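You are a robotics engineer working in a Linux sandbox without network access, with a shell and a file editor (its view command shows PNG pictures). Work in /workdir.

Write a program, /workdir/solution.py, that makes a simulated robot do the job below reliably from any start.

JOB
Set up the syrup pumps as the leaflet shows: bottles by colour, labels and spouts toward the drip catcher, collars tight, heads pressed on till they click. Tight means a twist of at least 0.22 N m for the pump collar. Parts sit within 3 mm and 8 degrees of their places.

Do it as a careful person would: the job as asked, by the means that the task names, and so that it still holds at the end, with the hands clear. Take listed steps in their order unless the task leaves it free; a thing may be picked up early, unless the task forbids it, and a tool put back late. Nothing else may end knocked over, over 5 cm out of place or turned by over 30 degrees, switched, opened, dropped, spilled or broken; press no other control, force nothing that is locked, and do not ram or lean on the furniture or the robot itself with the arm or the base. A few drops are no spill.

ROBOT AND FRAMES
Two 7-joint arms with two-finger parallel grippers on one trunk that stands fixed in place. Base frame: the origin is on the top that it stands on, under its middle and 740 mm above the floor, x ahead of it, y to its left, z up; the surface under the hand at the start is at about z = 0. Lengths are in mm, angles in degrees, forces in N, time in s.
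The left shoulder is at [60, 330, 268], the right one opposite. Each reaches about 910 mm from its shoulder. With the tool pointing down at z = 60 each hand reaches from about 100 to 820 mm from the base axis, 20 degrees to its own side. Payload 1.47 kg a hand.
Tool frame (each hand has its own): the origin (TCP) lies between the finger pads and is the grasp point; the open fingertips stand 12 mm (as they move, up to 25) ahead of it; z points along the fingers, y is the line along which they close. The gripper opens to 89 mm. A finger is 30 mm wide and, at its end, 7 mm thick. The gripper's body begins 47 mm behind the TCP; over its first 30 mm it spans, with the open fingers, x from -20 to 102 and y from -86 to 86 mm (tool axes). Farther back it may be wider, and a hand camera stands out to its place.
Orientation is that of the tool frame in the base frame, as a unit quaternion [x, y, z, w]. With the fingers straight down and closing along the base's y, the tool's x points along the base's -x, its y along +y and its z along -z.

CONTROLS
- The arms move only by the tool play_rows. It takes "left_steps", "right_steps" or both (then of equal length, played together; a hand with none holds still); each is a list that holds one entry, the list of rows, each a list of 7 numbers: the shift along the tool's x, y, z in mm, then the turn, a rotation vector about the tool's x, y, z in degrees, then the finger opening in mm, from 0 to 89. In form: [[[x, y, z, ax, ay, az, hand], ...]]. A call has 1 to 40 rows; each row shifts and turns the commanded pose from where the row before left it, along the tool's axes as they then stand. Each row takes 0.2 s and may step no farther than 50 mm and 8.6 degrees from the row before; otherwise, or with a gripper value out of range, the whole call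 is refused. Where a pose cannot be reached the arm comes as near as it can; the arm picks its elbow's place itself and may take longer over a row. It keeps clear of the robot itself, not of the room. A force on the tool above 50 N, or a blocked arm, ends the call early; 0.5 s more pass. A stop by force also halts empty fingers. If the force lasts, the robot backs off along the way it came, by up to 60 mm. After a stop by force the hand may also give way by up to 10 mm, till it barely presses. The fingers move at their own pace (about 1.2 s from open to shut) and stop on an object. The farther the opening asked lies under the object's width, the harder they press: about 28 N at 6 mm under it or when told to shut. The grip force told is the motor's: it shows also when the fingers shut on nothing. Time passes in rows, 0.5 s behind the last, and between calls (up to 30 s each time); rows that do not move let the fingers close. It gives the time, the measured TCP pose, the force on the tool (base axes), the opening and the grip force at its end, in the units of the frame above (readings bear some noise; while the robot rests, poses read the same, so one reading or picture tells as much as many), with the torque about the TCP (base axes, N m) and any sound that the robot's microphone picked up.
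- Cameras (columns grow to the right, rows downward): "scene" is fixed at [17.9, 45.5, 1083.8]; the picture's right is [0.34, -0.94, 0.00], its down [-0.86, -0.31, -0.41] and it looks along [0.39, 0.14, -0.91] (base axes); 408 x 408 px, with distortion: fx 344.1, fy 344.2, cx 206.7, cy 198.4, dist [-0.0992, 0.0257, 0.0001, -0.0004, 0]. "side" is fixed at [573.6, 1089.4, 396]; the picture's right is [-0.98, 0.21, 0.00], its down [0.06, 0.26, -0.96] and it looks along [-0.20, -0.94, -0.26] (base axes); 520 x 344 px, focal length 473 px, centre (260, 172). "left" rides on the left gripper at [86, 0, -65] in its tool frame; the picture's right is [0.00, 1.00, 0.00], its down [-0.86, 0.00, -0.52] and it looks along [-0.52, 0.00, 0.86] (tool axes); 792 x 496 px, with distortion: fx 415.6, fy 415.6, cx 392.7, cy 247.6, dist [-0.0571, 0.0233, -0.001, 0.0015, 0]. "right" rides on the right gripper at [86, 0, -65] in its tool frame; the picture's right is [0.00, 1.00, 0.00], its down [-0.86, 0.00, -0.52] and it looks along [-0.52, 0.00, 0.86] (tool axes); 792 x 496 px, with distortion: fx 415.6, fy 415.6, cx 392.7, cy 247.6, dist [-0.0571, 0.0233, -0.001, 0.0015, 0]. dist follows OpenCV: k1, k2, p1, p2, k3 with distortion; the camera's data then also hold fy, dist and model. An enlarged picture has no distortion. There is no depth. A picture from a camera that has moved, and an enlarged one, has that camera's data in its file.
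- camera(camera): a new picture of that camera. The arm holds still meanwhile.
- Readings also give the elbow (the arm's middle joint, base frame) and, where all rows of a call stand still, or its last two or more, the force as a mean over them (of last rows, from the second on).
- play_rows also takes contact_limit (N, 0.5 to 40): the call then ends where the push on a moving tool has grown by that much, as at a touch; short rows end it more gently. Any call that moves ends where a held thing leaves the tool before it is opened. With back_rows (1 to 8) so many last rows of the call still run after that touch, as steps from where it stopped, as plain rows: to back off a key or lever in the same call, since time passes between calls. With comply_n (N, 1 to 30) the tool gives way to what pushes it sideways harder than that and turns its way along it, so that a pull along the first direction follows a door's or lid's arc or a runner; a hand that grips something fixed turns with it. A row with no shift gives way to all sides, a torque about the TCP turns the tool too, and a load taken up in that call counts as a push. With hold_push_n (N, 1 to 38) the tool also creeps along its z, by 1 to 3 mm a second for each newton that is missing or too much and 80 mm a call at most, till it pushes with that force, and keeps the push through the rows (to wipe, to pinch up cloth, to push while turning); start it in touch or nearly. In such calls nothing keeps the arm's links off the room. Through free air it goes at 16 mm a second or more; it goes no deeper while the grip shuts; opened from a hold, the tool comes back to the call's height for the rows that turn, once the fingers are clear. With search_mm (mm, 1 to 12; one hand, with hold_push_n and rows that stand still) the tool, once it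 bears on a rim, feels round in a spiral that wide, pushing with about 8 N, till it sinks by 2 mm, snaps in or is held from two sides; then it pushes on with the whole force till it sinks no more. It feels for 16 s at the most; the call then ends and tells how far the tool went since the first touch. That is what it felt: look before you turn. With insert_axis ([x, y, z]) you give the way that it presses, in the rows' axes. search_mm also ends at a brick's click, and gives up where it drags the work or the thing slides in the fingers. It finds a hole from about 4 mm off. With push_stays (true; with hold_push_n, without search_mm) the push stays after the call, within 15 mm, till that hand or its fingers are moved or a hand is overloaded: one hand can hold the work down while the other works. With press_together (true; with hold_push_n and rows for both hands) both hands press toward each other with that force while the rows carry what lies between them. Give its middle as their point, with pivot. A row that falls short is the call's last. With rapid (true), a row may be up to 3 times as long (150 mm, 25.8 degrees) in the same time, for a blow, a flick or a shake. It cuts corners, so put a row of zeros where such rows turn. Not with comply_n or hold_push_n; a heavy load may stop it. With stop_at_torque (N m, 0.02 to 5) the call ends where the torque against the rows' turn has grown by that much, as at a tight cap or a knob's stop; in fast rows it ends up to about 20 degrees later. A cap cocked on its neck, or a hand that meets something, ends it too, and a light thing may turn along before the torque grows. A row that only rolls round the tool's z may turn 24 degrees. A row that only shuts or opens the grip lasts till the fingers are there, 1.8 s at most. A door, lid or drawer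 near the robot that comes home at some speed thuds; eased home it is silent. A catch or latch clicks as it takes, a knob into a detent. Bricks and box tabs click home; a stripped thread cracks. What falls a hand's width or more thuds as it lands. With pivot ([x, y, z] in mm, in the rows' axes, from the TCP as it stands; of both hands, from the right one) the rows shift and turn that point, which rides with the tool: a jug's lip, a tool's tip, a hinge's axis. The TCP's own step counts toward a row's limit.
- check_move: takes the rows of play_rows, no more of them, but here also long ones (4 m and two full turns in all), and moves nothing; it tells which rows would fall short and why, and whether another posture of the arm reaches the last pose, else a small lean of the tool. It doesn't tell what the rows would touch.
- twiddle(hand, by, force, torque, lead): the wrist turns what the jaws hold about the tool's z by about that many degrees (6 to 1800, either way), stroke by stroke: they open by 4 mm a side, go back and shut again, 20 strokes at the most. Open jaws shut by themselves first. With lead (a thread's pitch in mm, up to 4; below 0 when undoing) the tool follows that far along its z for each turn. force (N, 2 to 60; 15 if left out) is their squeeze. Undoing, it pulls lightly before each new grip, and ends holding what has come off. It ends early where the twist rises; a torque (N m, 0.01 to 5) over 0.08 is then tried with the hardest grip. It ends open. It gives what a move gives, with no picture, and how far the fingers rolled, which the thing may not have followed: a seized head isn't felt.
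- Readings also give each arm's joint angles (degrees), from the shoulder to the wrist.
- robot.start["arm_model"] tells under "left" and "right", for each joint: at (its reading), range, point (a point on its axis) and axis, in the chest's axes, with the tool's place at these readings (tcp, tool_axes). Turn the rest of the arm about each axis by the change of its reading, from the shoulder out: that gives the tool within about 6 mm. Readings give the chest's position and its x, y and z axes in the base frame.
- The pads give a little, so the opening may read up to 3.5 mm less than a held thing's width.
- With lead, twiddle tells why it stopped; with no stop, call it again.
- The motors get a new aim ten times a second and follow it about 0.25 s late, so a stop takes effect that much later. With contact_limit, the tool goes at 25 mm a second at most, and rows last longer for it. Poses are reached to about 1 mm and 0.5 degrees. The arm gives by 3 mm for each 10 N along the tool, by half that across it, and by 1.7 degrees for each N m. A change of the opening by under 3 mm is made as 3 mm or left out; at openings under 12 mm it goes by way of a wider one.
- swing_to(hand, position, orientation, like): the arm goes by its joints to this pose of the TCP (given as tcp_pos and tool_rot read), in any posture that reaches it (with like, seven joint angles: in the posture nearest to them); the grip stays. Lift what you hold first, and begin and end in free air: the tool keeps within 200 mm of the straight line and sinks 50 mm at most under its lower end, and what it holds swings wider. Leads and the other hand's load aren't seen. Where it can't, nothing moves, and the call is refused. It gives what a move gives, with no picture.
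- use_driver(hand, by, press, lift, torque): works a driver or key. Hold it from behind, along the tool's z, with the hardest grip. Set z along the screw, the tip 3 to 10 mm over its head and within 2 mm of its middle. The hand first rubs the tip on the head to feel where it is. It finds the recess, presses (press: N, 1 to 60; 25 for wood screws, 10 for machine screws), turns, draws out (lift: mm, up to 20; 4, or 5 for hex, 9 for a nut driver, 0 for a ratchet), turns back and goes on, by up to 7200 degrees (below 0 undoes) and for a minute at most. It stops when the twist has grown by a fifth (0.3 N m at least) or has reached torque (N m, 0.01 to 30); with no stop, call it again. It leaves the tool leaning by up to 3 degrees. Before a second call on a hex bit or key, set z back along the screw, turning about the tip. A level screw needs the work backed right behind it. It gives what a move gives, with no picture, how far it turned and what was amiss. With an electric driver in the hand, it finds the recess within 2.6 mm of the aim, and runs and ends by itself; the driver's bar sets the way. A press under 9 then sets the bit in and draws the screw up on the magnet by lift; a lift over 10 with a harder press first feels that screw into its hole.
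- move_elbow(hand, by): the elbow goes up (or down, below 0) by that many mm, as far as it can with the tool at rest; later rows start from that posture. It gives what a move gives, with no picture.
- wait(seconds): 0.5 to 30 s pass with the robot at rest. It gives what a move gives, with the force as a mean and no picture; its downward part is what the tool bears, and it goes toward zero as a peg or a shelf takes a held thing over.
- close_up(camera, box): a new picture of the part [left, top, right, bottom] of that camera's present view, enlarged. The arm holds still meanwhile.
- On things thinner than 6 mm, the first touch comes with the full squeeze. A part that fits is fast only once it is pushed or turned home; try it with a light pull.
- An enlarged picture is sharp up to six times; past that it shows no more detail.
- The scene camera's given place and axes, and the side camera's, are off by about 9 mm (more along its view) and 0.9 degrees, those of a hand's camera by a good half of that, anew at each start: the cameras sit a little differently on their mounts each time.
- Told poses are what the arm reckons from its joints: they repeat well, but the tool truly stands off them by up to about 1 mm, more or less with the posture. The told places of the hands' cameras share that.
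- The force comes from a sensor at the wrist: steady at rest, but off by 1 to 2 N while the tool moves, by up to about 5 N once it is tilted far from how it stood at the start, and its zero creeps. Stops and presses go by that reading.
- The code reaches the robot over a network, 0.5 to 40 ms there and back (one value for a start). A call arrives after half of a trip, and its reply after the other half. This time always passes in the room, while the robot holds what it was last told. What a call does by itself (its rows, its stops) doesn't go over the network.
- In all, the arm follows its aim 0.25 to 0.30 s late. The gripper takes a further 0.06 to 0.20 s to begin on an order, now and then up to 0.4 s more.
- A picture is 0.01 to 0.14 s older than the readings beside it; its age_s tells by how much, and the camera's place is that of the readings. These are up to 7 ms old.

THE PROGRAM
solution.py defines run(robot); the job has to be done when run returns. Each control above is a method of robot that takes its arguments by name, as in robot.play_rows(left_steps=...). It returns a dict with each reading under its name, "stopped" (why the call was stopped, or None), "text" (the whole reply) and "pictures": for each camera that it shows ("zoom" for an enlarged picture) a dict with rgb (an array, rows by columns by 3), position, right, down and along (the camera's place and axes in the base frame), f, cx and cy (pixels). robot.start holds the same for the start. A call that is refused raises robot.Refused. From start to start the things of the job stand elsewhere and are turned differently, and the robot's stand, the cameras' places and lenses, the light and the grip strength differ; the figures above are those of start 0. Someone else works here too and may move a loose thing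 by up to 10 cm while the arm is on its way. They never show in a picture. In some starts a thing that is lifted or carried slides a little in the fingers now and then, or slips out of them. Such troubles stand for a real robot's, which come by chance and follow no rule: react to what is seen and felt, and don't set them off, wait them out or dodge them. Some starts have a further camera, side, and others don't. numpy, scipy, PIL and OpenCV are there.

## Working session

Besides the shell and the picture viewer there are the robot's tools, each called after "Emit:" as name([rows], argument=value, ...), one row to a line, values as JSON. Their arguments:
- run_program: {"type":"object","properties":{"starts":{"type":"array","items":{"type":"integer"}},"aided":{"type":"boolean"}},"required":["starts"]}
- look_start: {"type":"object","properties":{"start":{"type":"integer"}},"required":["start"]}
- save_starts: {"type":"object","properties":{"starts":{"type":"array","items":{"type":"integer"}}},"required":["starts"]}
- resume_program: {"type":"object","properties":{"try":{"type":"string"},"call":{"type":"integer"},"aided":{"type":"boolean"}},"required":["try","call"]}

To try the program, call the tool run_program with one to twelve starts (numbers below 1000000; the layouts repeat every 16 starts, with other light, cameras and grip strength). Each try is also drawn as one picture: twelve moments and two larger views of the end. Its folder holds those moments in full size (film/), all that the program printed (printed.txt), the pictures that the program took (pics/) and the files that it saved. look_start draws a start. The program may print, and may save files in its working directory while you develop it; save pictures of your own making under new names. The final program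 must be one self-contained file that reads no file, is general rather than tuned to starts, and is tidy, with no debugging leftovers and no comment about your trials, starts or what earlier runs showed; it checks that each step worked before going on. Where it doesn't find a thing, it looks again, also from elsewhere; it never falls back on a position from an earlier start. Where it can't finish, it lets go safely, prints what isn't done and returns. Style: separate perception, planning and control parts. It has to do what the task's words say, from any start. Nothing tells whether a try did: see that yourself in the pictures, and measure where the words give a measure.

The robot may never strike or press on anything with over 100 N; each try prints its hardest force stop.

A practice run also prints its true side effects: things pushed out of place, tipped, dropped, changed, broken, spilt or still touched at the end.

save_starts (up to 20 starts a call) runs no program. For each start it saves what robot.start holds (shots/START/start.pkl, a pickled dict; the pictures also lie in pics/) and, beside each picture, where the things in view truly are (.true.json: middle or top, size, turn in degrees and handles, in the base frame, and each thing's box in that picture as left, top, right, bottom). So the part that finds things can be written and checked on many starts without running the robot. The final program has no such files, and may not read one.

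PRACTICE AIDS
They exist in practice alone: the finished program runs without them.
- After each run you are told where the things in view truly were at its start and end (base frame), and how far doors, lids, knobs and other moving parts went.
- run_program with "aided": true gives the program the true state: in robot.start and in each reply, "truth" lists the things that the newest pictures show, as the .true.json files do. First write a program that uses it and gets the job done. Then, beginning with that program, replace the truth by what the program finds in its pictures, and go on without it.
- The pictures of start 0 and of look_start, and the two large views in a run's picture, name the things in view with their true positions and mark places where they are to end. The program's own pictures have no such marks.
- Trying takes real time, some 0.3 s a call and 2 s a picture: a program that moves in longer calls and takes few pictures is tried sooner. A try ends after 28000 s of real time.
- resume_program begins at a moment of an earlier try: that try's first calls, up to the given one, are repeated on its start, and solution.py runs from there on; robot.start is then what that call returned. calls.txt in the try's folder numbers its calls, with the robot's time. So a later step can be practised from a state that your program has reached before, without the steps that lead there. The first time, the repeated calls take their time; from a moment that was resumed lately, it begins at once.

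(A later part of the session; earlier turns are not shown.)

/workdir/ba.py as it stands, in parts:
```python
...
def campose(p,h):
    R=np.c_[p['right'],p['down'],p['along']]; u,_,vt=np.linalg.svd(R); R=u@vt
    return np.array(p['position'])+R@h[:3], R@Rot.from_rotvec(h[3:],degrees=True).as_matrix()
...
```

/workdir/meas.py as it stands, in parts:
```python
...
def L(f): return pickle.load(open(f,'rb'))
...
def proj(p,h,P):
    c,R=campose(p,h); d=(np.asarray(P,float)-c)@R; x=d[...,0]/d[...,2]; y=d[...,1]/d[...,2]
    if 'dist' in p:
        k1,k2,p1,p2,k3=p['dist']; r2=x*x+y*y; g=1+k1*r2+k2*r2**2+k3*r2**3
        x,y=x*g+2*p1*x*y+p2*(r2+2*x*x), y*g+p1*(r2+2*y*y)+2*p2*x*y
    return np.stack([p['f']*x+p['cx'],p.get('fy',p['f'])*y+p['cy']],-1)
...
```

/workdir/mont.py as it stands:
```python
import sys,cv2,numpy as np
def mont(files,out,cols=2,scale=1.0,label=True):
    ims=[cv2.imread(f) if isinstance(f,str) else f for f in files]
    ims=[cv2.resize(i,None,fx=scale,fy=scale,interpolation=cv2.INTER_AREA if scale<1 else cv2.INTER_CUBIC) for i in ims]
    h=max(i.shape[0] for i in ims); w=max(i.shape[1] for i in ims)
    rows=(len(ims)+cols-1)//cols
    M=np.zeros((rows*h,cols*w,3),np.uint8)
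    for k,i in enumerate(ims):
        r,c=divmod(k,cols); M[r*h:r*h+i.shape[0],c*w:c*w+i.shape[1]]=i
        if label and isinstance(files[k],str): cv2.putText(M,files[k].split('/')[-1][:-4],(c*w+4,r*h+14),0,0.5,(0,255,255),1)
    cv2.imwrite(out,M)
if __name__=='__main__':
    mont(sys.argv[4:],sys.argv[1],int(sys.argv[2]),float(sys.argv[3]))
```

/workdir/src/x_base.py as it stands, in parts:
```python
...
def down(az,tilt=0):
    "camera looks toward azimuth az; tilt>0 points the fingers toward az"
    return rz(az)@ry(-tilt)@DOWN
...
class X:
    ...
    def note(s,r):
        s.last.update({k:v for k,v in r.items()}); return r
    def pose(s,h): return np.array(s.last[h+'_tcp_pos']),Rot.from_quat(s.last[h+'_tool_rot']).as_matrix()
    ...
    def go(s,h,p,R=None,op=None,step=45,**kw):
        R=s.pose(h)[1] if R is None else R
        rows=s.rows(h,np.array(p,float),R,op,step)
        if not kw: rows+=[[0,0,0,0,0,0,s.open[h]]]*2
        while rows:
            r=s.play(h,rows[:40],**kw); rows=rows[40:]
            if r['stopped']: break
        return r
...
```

Emit:
run_program(starts=[3], aided=true)

```text
start 3: the program crashed; ended at 23 s after 24 calls; force stops 0; side effects: none; picture: runs/005_start3/film.png
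truly, at the start (base frame, mm): syrup caddy middle [444.0, 181.0, 17.0], turned -156.0 degrees; drip catcher middle [325.0, -113.0, 9.0], turned -135.0 degrees; syrup bottle middle [410.0, 453.0, 64.0], turned -5.0 degrees; pump body middle [719.0, 392.0, 99.0], turned -137.0 degrees; pump spring middle [186.0, 228.0, 12.0], turned 21.0 degrees; syrup bottle middle [715.0, 598.0, 64.0], turned -125.0 degrees; pump body middle [671.0, 348.0, 99.0], turned -137.0 degrees; pump spring middle [302.0, 250.0, 12.0], turned 72.0 degrees; syrup bottle middle [509.0, 386.0, 64.0], turned -48.0 degrees; pump body middle [623.0, 304.0, 99.0], turned -137.0 degrees; pump spring middle [35.0, 163.0, 12.0], turned -126.0 degrees; pump collar middle [195.0, 127.0, 10.0], turned 101.0 degrees; pump collar middle [100.0, 133.0, 10.0], turned -39.0 degrees; pump collar middle [116.0, 55.0, 10.0], turned -85.0 degrees; pump head middle [282.0, 43.0, 14.0], turned -151.0 degrees; pump head middle [204.0, -38.0, 14.0], turned -170.0 degrees
truly, at the end (base frame, mm): syrup caddy middle [444.0, 181.0, 17.0], turned -156.0 degrees; drip catcher middle [325.0, -113.0, 9.0], turned -135.0 degrees; syrup bottle middle [410.0, 453.0, 64.0], turned -5.0 degrees; pump body middle [719.0, 392.0, 99.0], turned -137.0 degrees; pump spring middle [186.0, 228.0, 12.0], turned 21.0 degrees; syrup bottle middle [715.0, 598.0, 64.0], turned -125.0 degrees; pump body middle [671.0, 348.0, 99.0], turned -137.0 degrees; pump spring middle [302.0, 250.0, 12.0], turned 72.0 degrees; syrup bottle middle [509.0, 386.0, 64.0], turned -48.0 degrees; pump body middle [623.0, 304.0, 99.0], turned -137.0 degrees; pump spring middle [35.0, 163.0, 12.0], turned -126.0 degrees; pump collar middle [195.0, 127.0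, 10.0], turned 101.0 degrees; pump collar middle [100.0, 133.0, 10.0], turned -39.0 degrees; pump collar middle [116.0, 55.0, 10.0], turned -85.0 degrees; pump head middle [282.0, 43.0, 14.0], turned -151.0 degrees; pump head middle [204.0, -38.0, 14.0], turned -170.0 degrees
.1] {}
play 3 {} real 0.6 el [107.1, 356.1, 561.0] t 12.6 left [480.1, 559.3, 280.1] F [-0.1, 0.0, 0.0] T [0.01, 0.0, 0.0] op 55.9 0.0 q [-36.2, 0.1, 7.6, 108.1, 0.0, 71.8, -132.0] {}
play 1 {} real 0.7 el [107.1, 356.1, 561.0] t 13.8 left [480.1, 559.3, 280.1] F [-0.1, -0.1, -0.1] T [0.01, -0.01, 0.0] op 36.7 0.1 q [-36.2, 0.1, 7.6, 108.1, 0.0, 71.8, -132.0] {}
play 3 {} real 0.8 el [107.1, 356.1, 561.0] t 14.9 left [480.3, 560.0, 280.0] F [-0.2, 0.0, -0.1] T [0.01, -0.03, -0.01] op 36.7 0.1 q [-36.2, 0.3, 7.5, 108.0, -0.1, 71.8, -132.1] {}
play 1 {} real 0.7 el [107.1, 356.1, 561.0] t 16.2 left [480.3, 560.0, 280.0] F [-0.1, 0.0, 0.0] T [0.0, -0.01, -0.01] op 20.7 0.2 q [-36.2, 0.3, 7.5, 108.0, -0.1, 71.8, -132.1] {}
play 3 {} real 0.7 el [107.1, 356.1, 561.0] t 17.4 left [479.1, 560.4, 280.0] F [-0.3, -0.1, -0.2] T [0.03, -0.05, 0.0] op 20.7 0.0 q [-36.3, 0.1, 7.5, 108.2, 0.0, 71.8, -132.2] {}
play 1 {} real 0.6 el [107.1, 356.1, 561.0] t 18.6 left [479.1, 560.4, 280.0] F [-0.2, -0.1, -0.1] T [0.03, -0.03, 0.0] op 10.0 0.1 q [-36.3, 0.2, 7.5, 108.2, 0.0, 71.8, -132.2] {}
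play 3 {} real 0.6 el [107.1, 356.1, 561.0] t 19.8 left [480.2, 560.0, 279.9] F [-0.2, -0.2, -0.1] T [0.05, -0.04, 0.0] op 10.0 0.0 q [-36.2, 0.3, 7.5, 108.0, -0.1, 71.8, -132.1] {}
play 13 {} real 1.9 el [107.9, 356.0, 560.8] t 23.0 left [481.1, 559.7, 279.6] F [-0.2, -0.1, -0.2] T [0.03, -0.03, 0.0] op 10.0 0.2 q [-34.5, 0.4, 5.9, 108.0, 0.0, 71.7, -42.5] {}
Traceback (most recent call last):
  File "solution.py", line 78, in run
    x.go('left',T,down(az+270)); snap('gx',1.6,80)
                                 ~~~~^^^^^^^^^^^^^
  File "solution.py", line 74, in snap
    x.shot('side',name,[c[0]-260/k,c[1]-172/k,c[0]+260/k,c[1]+172/k])
    ~~~~~~^^^^^^^^^^^^^^^^^^^^^^^^^^^^^^^^^^^^^^^^^^^^^^^^^^^^^^^^^^^
  File "solution.py", line 56, in shot
    r=s.r.camera(camera=cam) if box is None else s.r.close_up(camera=cam,box=[int(b) for b in box])
                                                 ~~~~~~~~~~~~^^^^^^^^^^^^^^^^^^^^^^^^^^^^^^^^^^^^^^
Refused: -35 is not a number from 0 to 344
```

```bash
cd /workdir/runs/005*; head -5 printed.txt | cut -c1-400;  python3 ../../mont.py ../../v/m.png 3 1 g89.png g56.png g37.png g21.png g10.png gx.png gx50.png
```

```text
{'position': array([ 639.9, 1224.9,  406.1]), 'right': array([-0.9668,  0.2555,  0.    ]), 'down': array([ 0.0695,  0.2632, -0.9622]), 'along': array([-0.2458, -0.9303, -0.2722]), 'f': 472.6, 'cx': 260.0, 'cy': 172.0, 'age_s': 0.047}
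dict_keys(['stopped', 'text', 'taken', 'truth', 'pictures']) taken
play 37 {} real 4.8 el [107.1, 356.1, 561.0] t 8.0 left [479.4, 560.5, 280.1] F [-0.3, 0.1, -0.1] T [0.0, -0.05, 0.0] op 88.7 0.0 q [-36.3, 0.2, 7.5, 108.1, 0.0, 71.8, -132.2] {}
play 1 {} real 0.6 el [107.1, 356.1, 561.0] t 8.8 left [479.3, 560.4, 280.2] F [-0.1, -0.1, -0.1] T [0.02, -0.02, 0.0] op 88.7 0.1 q [-36.3, 0.1, 7.5, 108.1, 0.0, 71.8, -132.2] {}
play 3 {} real 0.7 el [107.1, 356.1, 561.0] t 9.9 left [480.5, 560.2, 280.2] F [-0.1, -0.2, -0.1] T [0.04, -0.01, 0.0] op 88.7 0.0 q [-36.2, 0.3, 7.6, 108.0, -0.1, 71.8, -132.1] {}[ WARN:0@0.024] global loadsave.cpp:275 findDecoder imread_('gx.png'): can't open/read file: check file path/integrity
[ WARN:0@0.024] global loadsave.cpp:275 findDecoder imread_('gx50.png'): can't open/read file: check file path/integrity
Traceback (most recent call last):
  File "/workdir/runs/005_start3/../../mont.py", line 13, in <module>
    mont(sys.argv[4:],sys.argv[1],int(sys.argv[2]),float(sys.argv[3]))
    ~~~~^^^^^^^^^^^^^^^^^^^^^^^^^^^^^^^^^^^^^^^^^^^^^^^^^^^^^^^^^^^^^^
  File "/workdir/runs/005_start3/../../mont.py", line 4, in mont
    ims=[cv2.resize(i,None,fx=scale,fy=scale,interpolation=cv2.INTER_AREA if scale<1 else cv2.INTER_CUBIC) for i in ims]
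         ~~~~~~~~~~^^^^^^^^^^^^^^^^^^^^^^^^^^^^^^^^^^^^^^^^^^^^^^^^^^^^^^^^^^^^^^^^^^^^^^^^^^^^^^^^^^^^^^^
cv2.error: OpenCV(4.12.0) /io/opencv/modules/imgproc/src/resize.cpp:4208: error: (-215:Assertion failed) !ssize.empty() in function 'resize'
```

View /workdir/v/m.png

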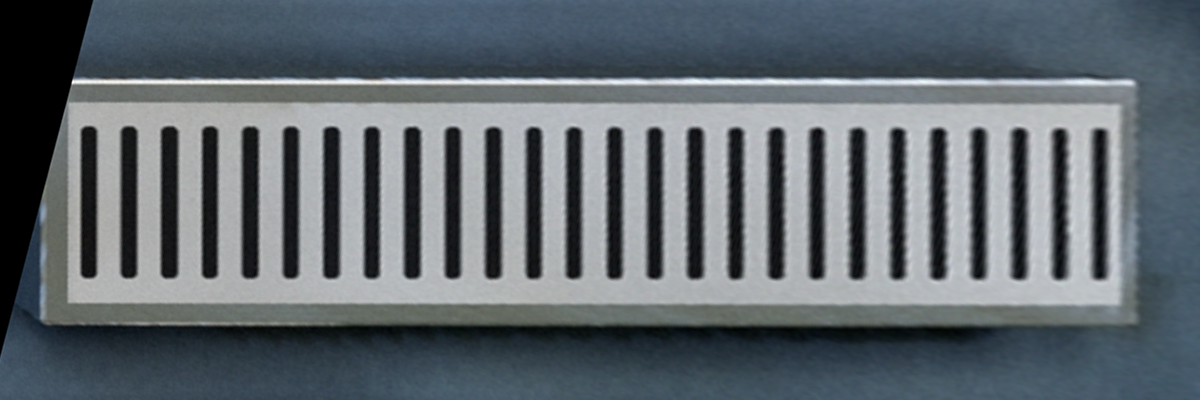

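```bash
cd /workdir/runs/005*; python3 ../../mont.py ../../v/m.png 3 1 g89.png g56.png g37.png g21.png g10.png; python3 ../../mont.py ../../v/m2.png 2 .7 l89.png l56.png l37.png l10.png
```

```text
(no output)
```

View /workdir/v/m.png

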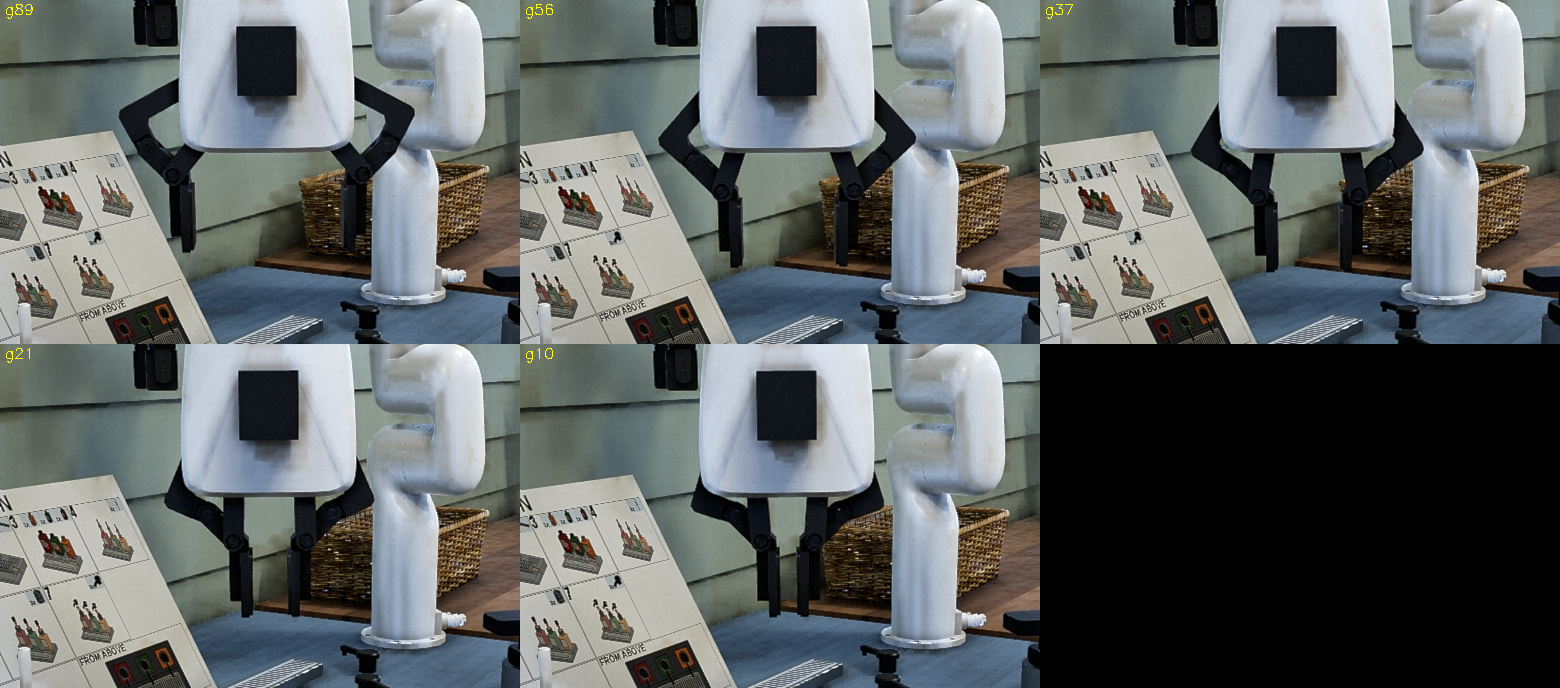

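View /workdir/v/m2.png

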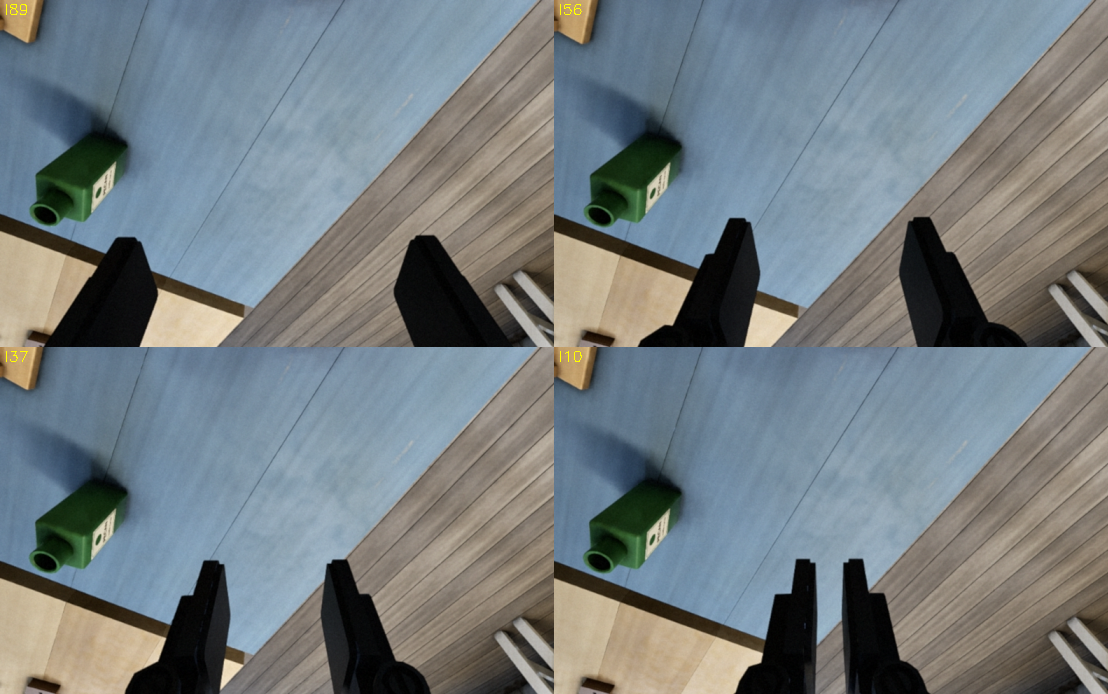

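```bash
cd /workdir; python3 - <<'E'
from meas import *
H=L('v/H3.pkl'); h=np.array(list(H.values()))
from mont import mont
ims=[]
for op in (89,56,37,21,10):
    p=L(f'runs/005_start3/l{op}.pkl'); t,R=p['tool']; c,Rc=campose(p,h)
    # picture of the plane x=15 of the tool: columns y, rows z
    Y,Z=np.meshgrid(np.arange(-5,75,.25),np.arange(30,-20,-.25))
    uv=proj(p,h,np.stack([0*Y+15,Y,Z],-1)@R.T+t).astype(np.float32)
    im=cv2.remap((255*(p['rgb'][...,::-1]/255)**.45).astype(np.uint8),uv[...,0],uv[...,1],cv2.INTER_CUBIC)
    for y in range(0,75,10):
        for z in range(-10,30,10): cv2.drawMarker(im,((y+5)*4,(30-z)*4),(0,255,255) if z else (0,0,255),0,5)
    ims.append(cv2.resize(im,None,fx=1.6,fy=1.6))
mont(ims,'v/m.png',3)
E
cat > /tmp/e.py <<'E'
def run(robot):
    x=X(robot)
    x.go('left',[400,250,250],down(-60))
    def st(d,n=1,still=2,**kw):
        p0,R0=x.pose('left')
        r=x.note(robot.play_rows(left_steps=[[[*(np.array(d,float)/n).tolist(),89]]*n+[[0,0,0,0,0,0,89]]*still],**kw))
        p,R=x.pose('left'); print(d,n,still,'->',(R0.T@(p-p0)).round(1),Rot.from_matrix(R0.T@R).as_rotvec(degrees=True).round(2),r['time_s'],p)
    for i in range(3): st([0,0,0,0,0,0])
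    for i in range(6): st([.3,0,0,0,0,0])
    for i in range(6): st([-.3,0,0,0,0,0])
    for i in range(4): st([0,.5,0,0,0,0])
    for i in range(4): st([0,-.5,0,0,0,0])
    for i in range(3): st([0,0,0,0,0,.2])
    st([40,0,0,0,0,0],1,0); st([0,0,0,0,0,0],1,0); st([-40,0,0,0,0,0],1,1); st([0,0,0,0,0,0],1,0)
    st([0,0,40,0,0,0],1,0); st([0,0,0,0,0,0],1,0); st([0,0,-40,0,0,0],1,0); st([0,0,0,0,0,0],1,0)
    for i in range(4): st([0,0,10,0,0,0],2,0)
    print(robot.wait(seconds=.5)['text'])
    print(robot.check_move(left_steps=[[[0,0,-600,0,0,0,89]]]))
    print(robot.check_move(left_steps=[[[0,0,-60,0,0,0,89]]]))
E
cat src/x_base.py /tmp/e.py > solution.py
```

```text
(no output)
```

Emit:
run_program(starts=[3], aided=true)

```text
start 3: the program ran to its end; ended at 44 s after 42 calls; force stops 0; side effects: none; picture: runs/006_start3/film.png
truly, at the start (base frame, mm): syrup caddy middle [444.0, 181.0, 17.0], turned -156.0 degrees; drip catcher middle [325.0, -113.0, 9.0], turned -135.0 degrees; syrup bottle middle [410.0, 453.0, 64.0], turned -5.0 degrees; pump body middle [719.0, 392.0, 99.0], turned -137.0 degrees; pump spring middle [186.0, 228.0, 12.0], turned 21.0 degrees; syrup bottle middle [715.0, 598.0, 64.0], turned -125.0 degrees; pump body middle [671.0, 348.0, 99.0], turned -137.0 degrees; pump spring middle [302.0, 250.0, 12.0], turned 72.0 degrees; syrup bottle middle [509.0, 386.0, 64.0], turned -48.0 degrees; pump body middle [623.0, 304.0, 99.0], turned -137.0 degrees; pump spring middle [35.0, 163.0, 12.0], turned -126.0 degrees; pump collar middle [195.0, 127.0, 10.0], turned 101.0 degrees; pump collar middle [100.0, 133.0, 10.0], turned -39.0 degrees; pump collar middle [116.0, 55.0, 10.0], turned -85.0 degrees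; pump head middle [282.0, 43.0, 14.0], turned -151.0 degrees; pump head middle [204.0, -38.0, 14.0], turned -170.0 degrees
truly, at the end (base frame, mm): syrup caddy middle [444.0, 181.0, 17.0], turned -156.0 degrees; drip catcher middle [325.0, -113.0, 9.0], turned -135.0 degrees; syrup bottle middle [410.0, 453.0, 64.0], turned -5.0 degrees; pump body middle [719.0, 392.0, 99.0], turned -137.0 degrees; pump spring middle [186.0, 228.0, 12.0], turned 21.0 degrees; syrup bottle middle [715.0, 598.0, 64.0], turned -125.0 degrees; pump body middle [671.0, 348.0, 99.0], turned -137.0 degrees; pump spring middle [302.0, 250.0, 12.0], turned 72.0 degrees; syrup bottle middle [509.0, 386.0, 64.0], turned -48.0 degrees; pump body middle [623.0, 304.0, 99.0], turned -137.0 degrees; pump spring middle [35.0, 163.0, 12.0], turned -126.0 degrees; pump collar middle [195.0, 127.0, 10.0], turned 101.0 degrees; pump collar middle [100.0, 133.0, 10.0], turned -39.0 degrees; pump collar middle [116.0, 55.0, 10.0], turned -85.0 degrees; pump head middle [282.0, 43.0, 14.0], turned -151.0 degrees; pump head middle [204.0, -38.0, 14.0], turned -170.0 degrees
: 0, 'foot_top_z': [0.0, 28.0]}, {'name': 'pump head', 'centre': [204.0, -38.0, 14.0], 'size': [32.0, 72.0, 28.0], 'yaw': -170.0, 'tilt': 0, 'foot_top_z': [0.0, 28.0]}], 'pictures': {}}
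{'stopped': None, 'text': 'every row is in reach', 'every row is in reach': '', 'truth': [{'name': 'syrup caddy', 'centre': [444.0, 181.0, 17.0], 'size': [260.0, 145.0, 34.0], 'yaw': -156.0, 'tilt': 0, 'foot_top_z': [0.0, 34.0]}, {'name': 'drip catcher', 'centre': [325.0, -113.0, 9.0], 'size': [220.0, 50.0, 17.0], 'yaw': -135.0, 'tilt': 0, 'foot_top_z': [0.0, 17.0]}, {'name': 'syrup bottle', 'centre': [410.0, 453.0, 64.0], 'size': [50.0, 50.0, 128.0], 'yaw': -5.0, 'tilt': 0, 'foot_top_z': [0.0, 128.0]}, {'name': 'pump body', 'centre': [719.0, 392.0, 99.0], 'size': [27.0, 27.0, 163.0], 'yaw': -137.0, 'tilt': 0, 'foot_top_z': [17.0, 180.0]}, {'name': 'pump spring', 'centre': [186.0, 228.0, 12.0], 'size': [21.0, 21.0, 24.0], 'yaw': 21.0, 'tilt': 0, 'foot_top_z': [0.0, 24.0]}, {'name': 'syrup bottle', 'centre': [715.0, 598.0, 64.0], 'size': [50.0, 50.0, 128.0], 'yaw': -125.0, 'tilt': 0, 'foot_top_z': [0.0, 128.0]}, {'name': 'pump body', 'centre': [671.0, 348.0, 99.0], 'size': [27.0, 27.0, 163.0], 'yaw': -137.0, 'tilt': 0, 'foot_top_z': [17.0, 180.0]}, {'name': 'pump spring', 'centre': [302.0, 250.0, 12.0], 'size': [21.0, 21.0, 24.0], 'yaw': 72.0, 'tilt': 0, 'foot_top_z': [0.0, 24.0]}, {'name': 'syrup bottle', 'centre': [509.0, 386.0, 64.0], 'size': [50.0, 50.0, 128.0], 'yaw': -48.0, 'tilt': 0, 'foot_top_z': [0.0, 128.0]}, {'name': 'pump body', 'centre': [623.0, 304.0, 99.0], 'size': [27.0, 27.0, 163.0], 'yaw': -137.0, 'tilt': 0, 'foot_top_z': [17.0, 180.0]}, {'name': 'pump spring', 'centre': [35.0, 163.0, 12.0], 'size': [21.0, 21.0, 24.0], 'yaw': -126.0, 'tilt': 0, 'foot_top_z': [0.0, 24.0]}, {'name': 'pump collar', 'centre': [195.0, 127.0, 10.0], 'size': [37.0, 37.0, 20.0], 'yaw': 101.0, 'tilt': 0, 'foot_top_z': [0.0, 20.0]}, {'name': 'pump collar', 'centre': [100.0, 133.0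, 10.0], 'size': [37.0, 37.0, 20.0], 'yaw': -39.0, 'tilt': 0, 'foot_top_z': [0.0, 20.0]}, {'name': 'pump collar', 'centre': [116.0, 55.0, 10.0], 'size': [37.0, 37.0, 20.0], 'yaw': -85.0, 'tilt': 0, 'foot_top_z': [0.0, 20.0]}, {'name': 'pump head', 'centre': [282.0, 43.0, 14.0], 'size': [32.0, 72.0, 28.0], 'yaw': -151.0, 'tilt': 0, 'foot_top_z': [0.0, 28.0]}, {'name': 'pump head', 'centre': [204.0, -38.0, 14.0], 'size': [32.0, 72.0, 28.0], 'yaw': -170.0, 'tilt': 0, 'foot_top_z': [0.0, 28.0]}], 'pictures': {}}
```

```bash
cd /workdir/runs/006*; cut -c1-700 printed.txt | head -42;  cut -c1-700 printed.txt | tail -2
```

```text
play 10 {} real 1.5 el [-23.9, 238.1, 538.0] t 2.6 left [400.0, 249.6, 250.2] F [-0.6, -0.2, 0.0] T [0.05, -0.1, -0.01] op 88.7 0.0 q [-32.6, -32.0, 38.6, 135.9, 20.6, 71.5, 114.5] {}
[0, 0, 0, 0, 0, 0] 1 2 -> [ 0.3  0.1 -0. ] [0. 0. 0.] 3.8 [400.  249.9 250.2]
[0, 0, 0, 0, 0, 0] 1 2 -> [0. 0. 0.] [0. 0. 0.] 4.9 [400.  249.9 250.2]
[0, 0, 0, 0, 0, 0] 1 2 -> [0. 0. 0.] [0. 0. 0.] 6.1 [400.  249.9 250.2]
[0.3, 0, 0, 0, 0, 0] 1 2 -> [0. 0. 0.] [0. 0. 0.] 7.2 [400.  249.9 250.2]
[0.3, 0, 0, 0, 0, 0] 1 2 -> [0. 0. 0.] [0. 0. 0.] 8.4 [400.  249.9 250.2]
[0.3, 0, 0, 0, 0, 0] 1 2 -> [ 1.4 -0.1 -0.1] [0. 0. 0.] 9.5 [399.2 251.1 250.3]
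[0.3, 0, 0, 0, 0, 0] 1 2 -> [0. 0. 0.] [0. 0. 0.] 10.7 [399.2 251.1 250.3]
[0.3, 0, 0, 0, 0, 0] 1 2 -> [0. 0. 0.] [0. 0. 0.] 11.8 [399.2 251.1 250.3]
[0.3, 0, 0, 0, 0, 0] 1 2 -> [0. 0. 0.] [0. 0. 0.] 13.0 [399.2 251.1 250.3]
[-0.3, 0, 0, 0, 0, 0] 1 2 -> [0. 0. 0.] [0. 0. 0.] 14.2 [399.2 251.1 250.3]
[-0.3, 0, 0, 0, 0, 0] 1 2 -> [0. 0. 0.] [0. 0. 0.] 15.3 [399.2 251.1 250.3]
[-0.3, 0, 0, 0, 0, 0] 1 2 -> [0. 0. 0.] [0. 0. 0.] 16.5 [399.2 251.1 250.3]
[-0.3, 0, 0, 0, 0, 0] 1 2 -> [0. 0. 0.] [0. 0. 0.] 17.6 [399.2 251.1 250.3]
[-0.3, 0, 0, 0, 0, 0] 1 2 -> [-1.5 -0.   0.1] [0. 0. 0.] 18.8 [399.9 249.8 250.2]
[-0.3, 0, 0, 0, 0, 0] 1 2 -> [0. 0. 0.] [0. 0. 0.] 19.9 [399.9 249.8 250.2]
[0, 0.5, 0, 0, 0, 0] 1 2 -> [0.4 0.9 0.1] [0. 0. 0.] 21.1 [400.5 250.6 250.1]
[0, 0.5, 0, 0, 0, 0] 1 2 -> [-0.6  0.8  0.1] [0. 0. 0.] 22.3 [401.5 250.5 250. ]
[0, 0.5, 0, 0, 0, 0] 1 2 -> [ 0.1 -0.1  0.1] [0. 0. 0.] 23.4 [401.4 250.5 249.9]
[0, 0.5, 0, 0, 0, 0] 1 2 -> [ 0.9  0.6 -0.3] [0. 0. 0.] 24.6 [401.5 251.6 250.2]
[0, -0.5, 0, 0, 0, 0] 1 2 -> [-0.9 -1.   0.1] [0. 0. 0.] 25.7 [401.1 250.3 250.1]
[0, -0.5, 0, 0, 0, 0] 1 2 -> [0.  0.  0.1] [0. 0. 0.] 26.9 [401.1 250.3 250. ]
[0, -0.5, 0, 0, 0, 0] 1 2 -> [ 0.8 -0.6  0.2] [0. 0. 0.] 28.1 [400.2 250.7 249.8]
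[0, -0.5, 0, 0, 0, 0] 1 2 -> [-0.8 -0.6 -0.1] [0. 0. 0.] 29.2 [400.1 249.7 249.9]
[0, 0, 0, 0, 0, 0.2] 1 2 -> [0. 0. 0.] [0. 0. 0.] 30.4 [400.1 249.7 249.9]
[0, 0, 0, 0, 0, 0.2] 1 2 -> [ 0.1  0.  -0. ] [0. 0. 0.] 31.5 [400.1 249.8 249.9]
[0, 0, 0, 0, 0, 0.2] 1 2 -> [0.  0.  0.1] [0.   0.   0.57] 32.7 [400.1 249.8 249.8]
[40, 0, 0, 0, 0, 0] 1 0 -> [40.1 -0.8 -0.4] [ 0.04 -0.16  0.  ] 33.4 [379.8 284.4 250.1]
[0, 0, 0, 0, 0, 0] 1 0 -> [-0.3  0.4  0.2] [-0.04  0.16 -0.  ] 34.2 [380.3 284.3 249.9]
[-40, 0, 0, 0, 0, 0] 1 1 -> [-39.5   0.3   0.2] [ 0.06  0.1  -0.  ] 35.1 [399.9 250.  249.8]
[0, 0, 0, 0, 0, 0] 1 0 -> [ 0.4 -0.   0.1] [-0.06 -0.1  -0.16] 35.9 [399.7 250.3 249.7]
[0, 0, 40, 0, 0, 0] 1 0 -> [-0.6  0.2 39.7] [-0.14  0.21  0.16] 36.7 [400.1 249.7 210. ]
[0, 0, 0, 0, 0, 0] 1 0 -> [ 0.1 -0.   0. ] [ 0.   -0.   -0.16] 37.4 [400.  249.8 210. ]
[0, 0, -40, 0, 0, 0] 1 0 -> [  0.5  -0.4 -39.8] [-0.16 -0.04 -0.  ] 38.2 [399.5 250.  249.8]
[0, 0, 0, 0, 0, 0] 1 0 -> [-0.2  0.1  0.1] [0.16 0.04 0.  ] 38.9 [399.7 249.9 249.7]
[0, 0, 10, 0, 0, 0] 2 0 -> [-0.1  0.4  9.9] [-0.    0.    0.06] 39.9 [400.1 250.  239.8]
[0, 0, 10, 0, 0, 0] 2 0 -> [-0.2  0.1  9.8] [0. 0. 0.] 40.9 [400.3 249.9 230. ]
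[0, 0, 10, 0, 0, 0] 2 0 -> [ 0.1  0.1 10.5] [ 0.   -0.   -0.06] 41.8 [400.3 250.  219.5]
[0, 0, 10, 0, 0, 0] 2 0 -> [ 0.3 -0.1  9.6] [-0.    0.    0.06] 42.8 [400.1 250.2 209.9]
time_s: 43.8
left_tcp_pos: [400.0, 250.3, 210.0]
left_tool_rot: [0.504, 0.864, 0.0, -0.001]
{'stopped': None, 'text': 'left hand would fall short: row 1 (row 1: the arm is stretched; short by 200.0 mm and 0.0 degrees; no clear posture reaches the last pose from here)', 'left hand would fall short': 'row 1 (row 1: the arm is stretched; short by 200.0 mm and 0.0 degrees; no clear posture reaches the last pose from here)', 'truth': [{'name': 'syrup caddy', 'centre': [444.0, 181.0, 17.0], 'size': [260.0, 145.0, 34.0], 'yaw': -156.0, 'tilt': 0, 'foot_top_z': [0.0, 34.0]}, {'name': 'drip catcher', 'centre': [325.0, -113.0, 9.0], 'size': [220.0, 50.0, 17.0], 'yaw': -135.0, 'tilt': 0, 'foot_top_z': [0.0, 17.0]}, {'name': 'syrup bottle', 'centre': [410.0, 453.0, 64.0], 'size': [50.0, 50.0, 
{'stopped': None, 'text': 'every row is in reach', 'every row is in reach': '', 'truth': [{'name': 'syrup caddy', 'centre': [444.0, 181.0, 17.0], 'size': [260.0, 145.0, 34.0], 'yaw': -156.0, 'tilt': 0, 'foot_top_z': [0.0, 34.0]}, {'name': 'drip catcher', 'centre': [325.0, -113.0, 9.0], 'size': [220.0, 50.0, 17.0], 'yaw': -135.0, 'tilt': 0, 'foot_top_z': [0.0, 17.0]}, {'name': 'syrup bottle', 'centre': [410.0, 453.0, 64.0], 'size': [50.0, 50.0, 128.0], 'yaw': -5.0, 'tilt': 0, 'foot_top_z': [0.0, 128.0]}, {'name': 'pump body', 'centre': [719.0, 392.0, 99.0], 'size': [27.0, 27.0, 163.0], 'yaw': -137.0, 'tilt': 0, 'foot_top_z': [17.0, 180.0]}, {'name': 'pump spring', 'centre': [186.0, 228.0, 12.
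```

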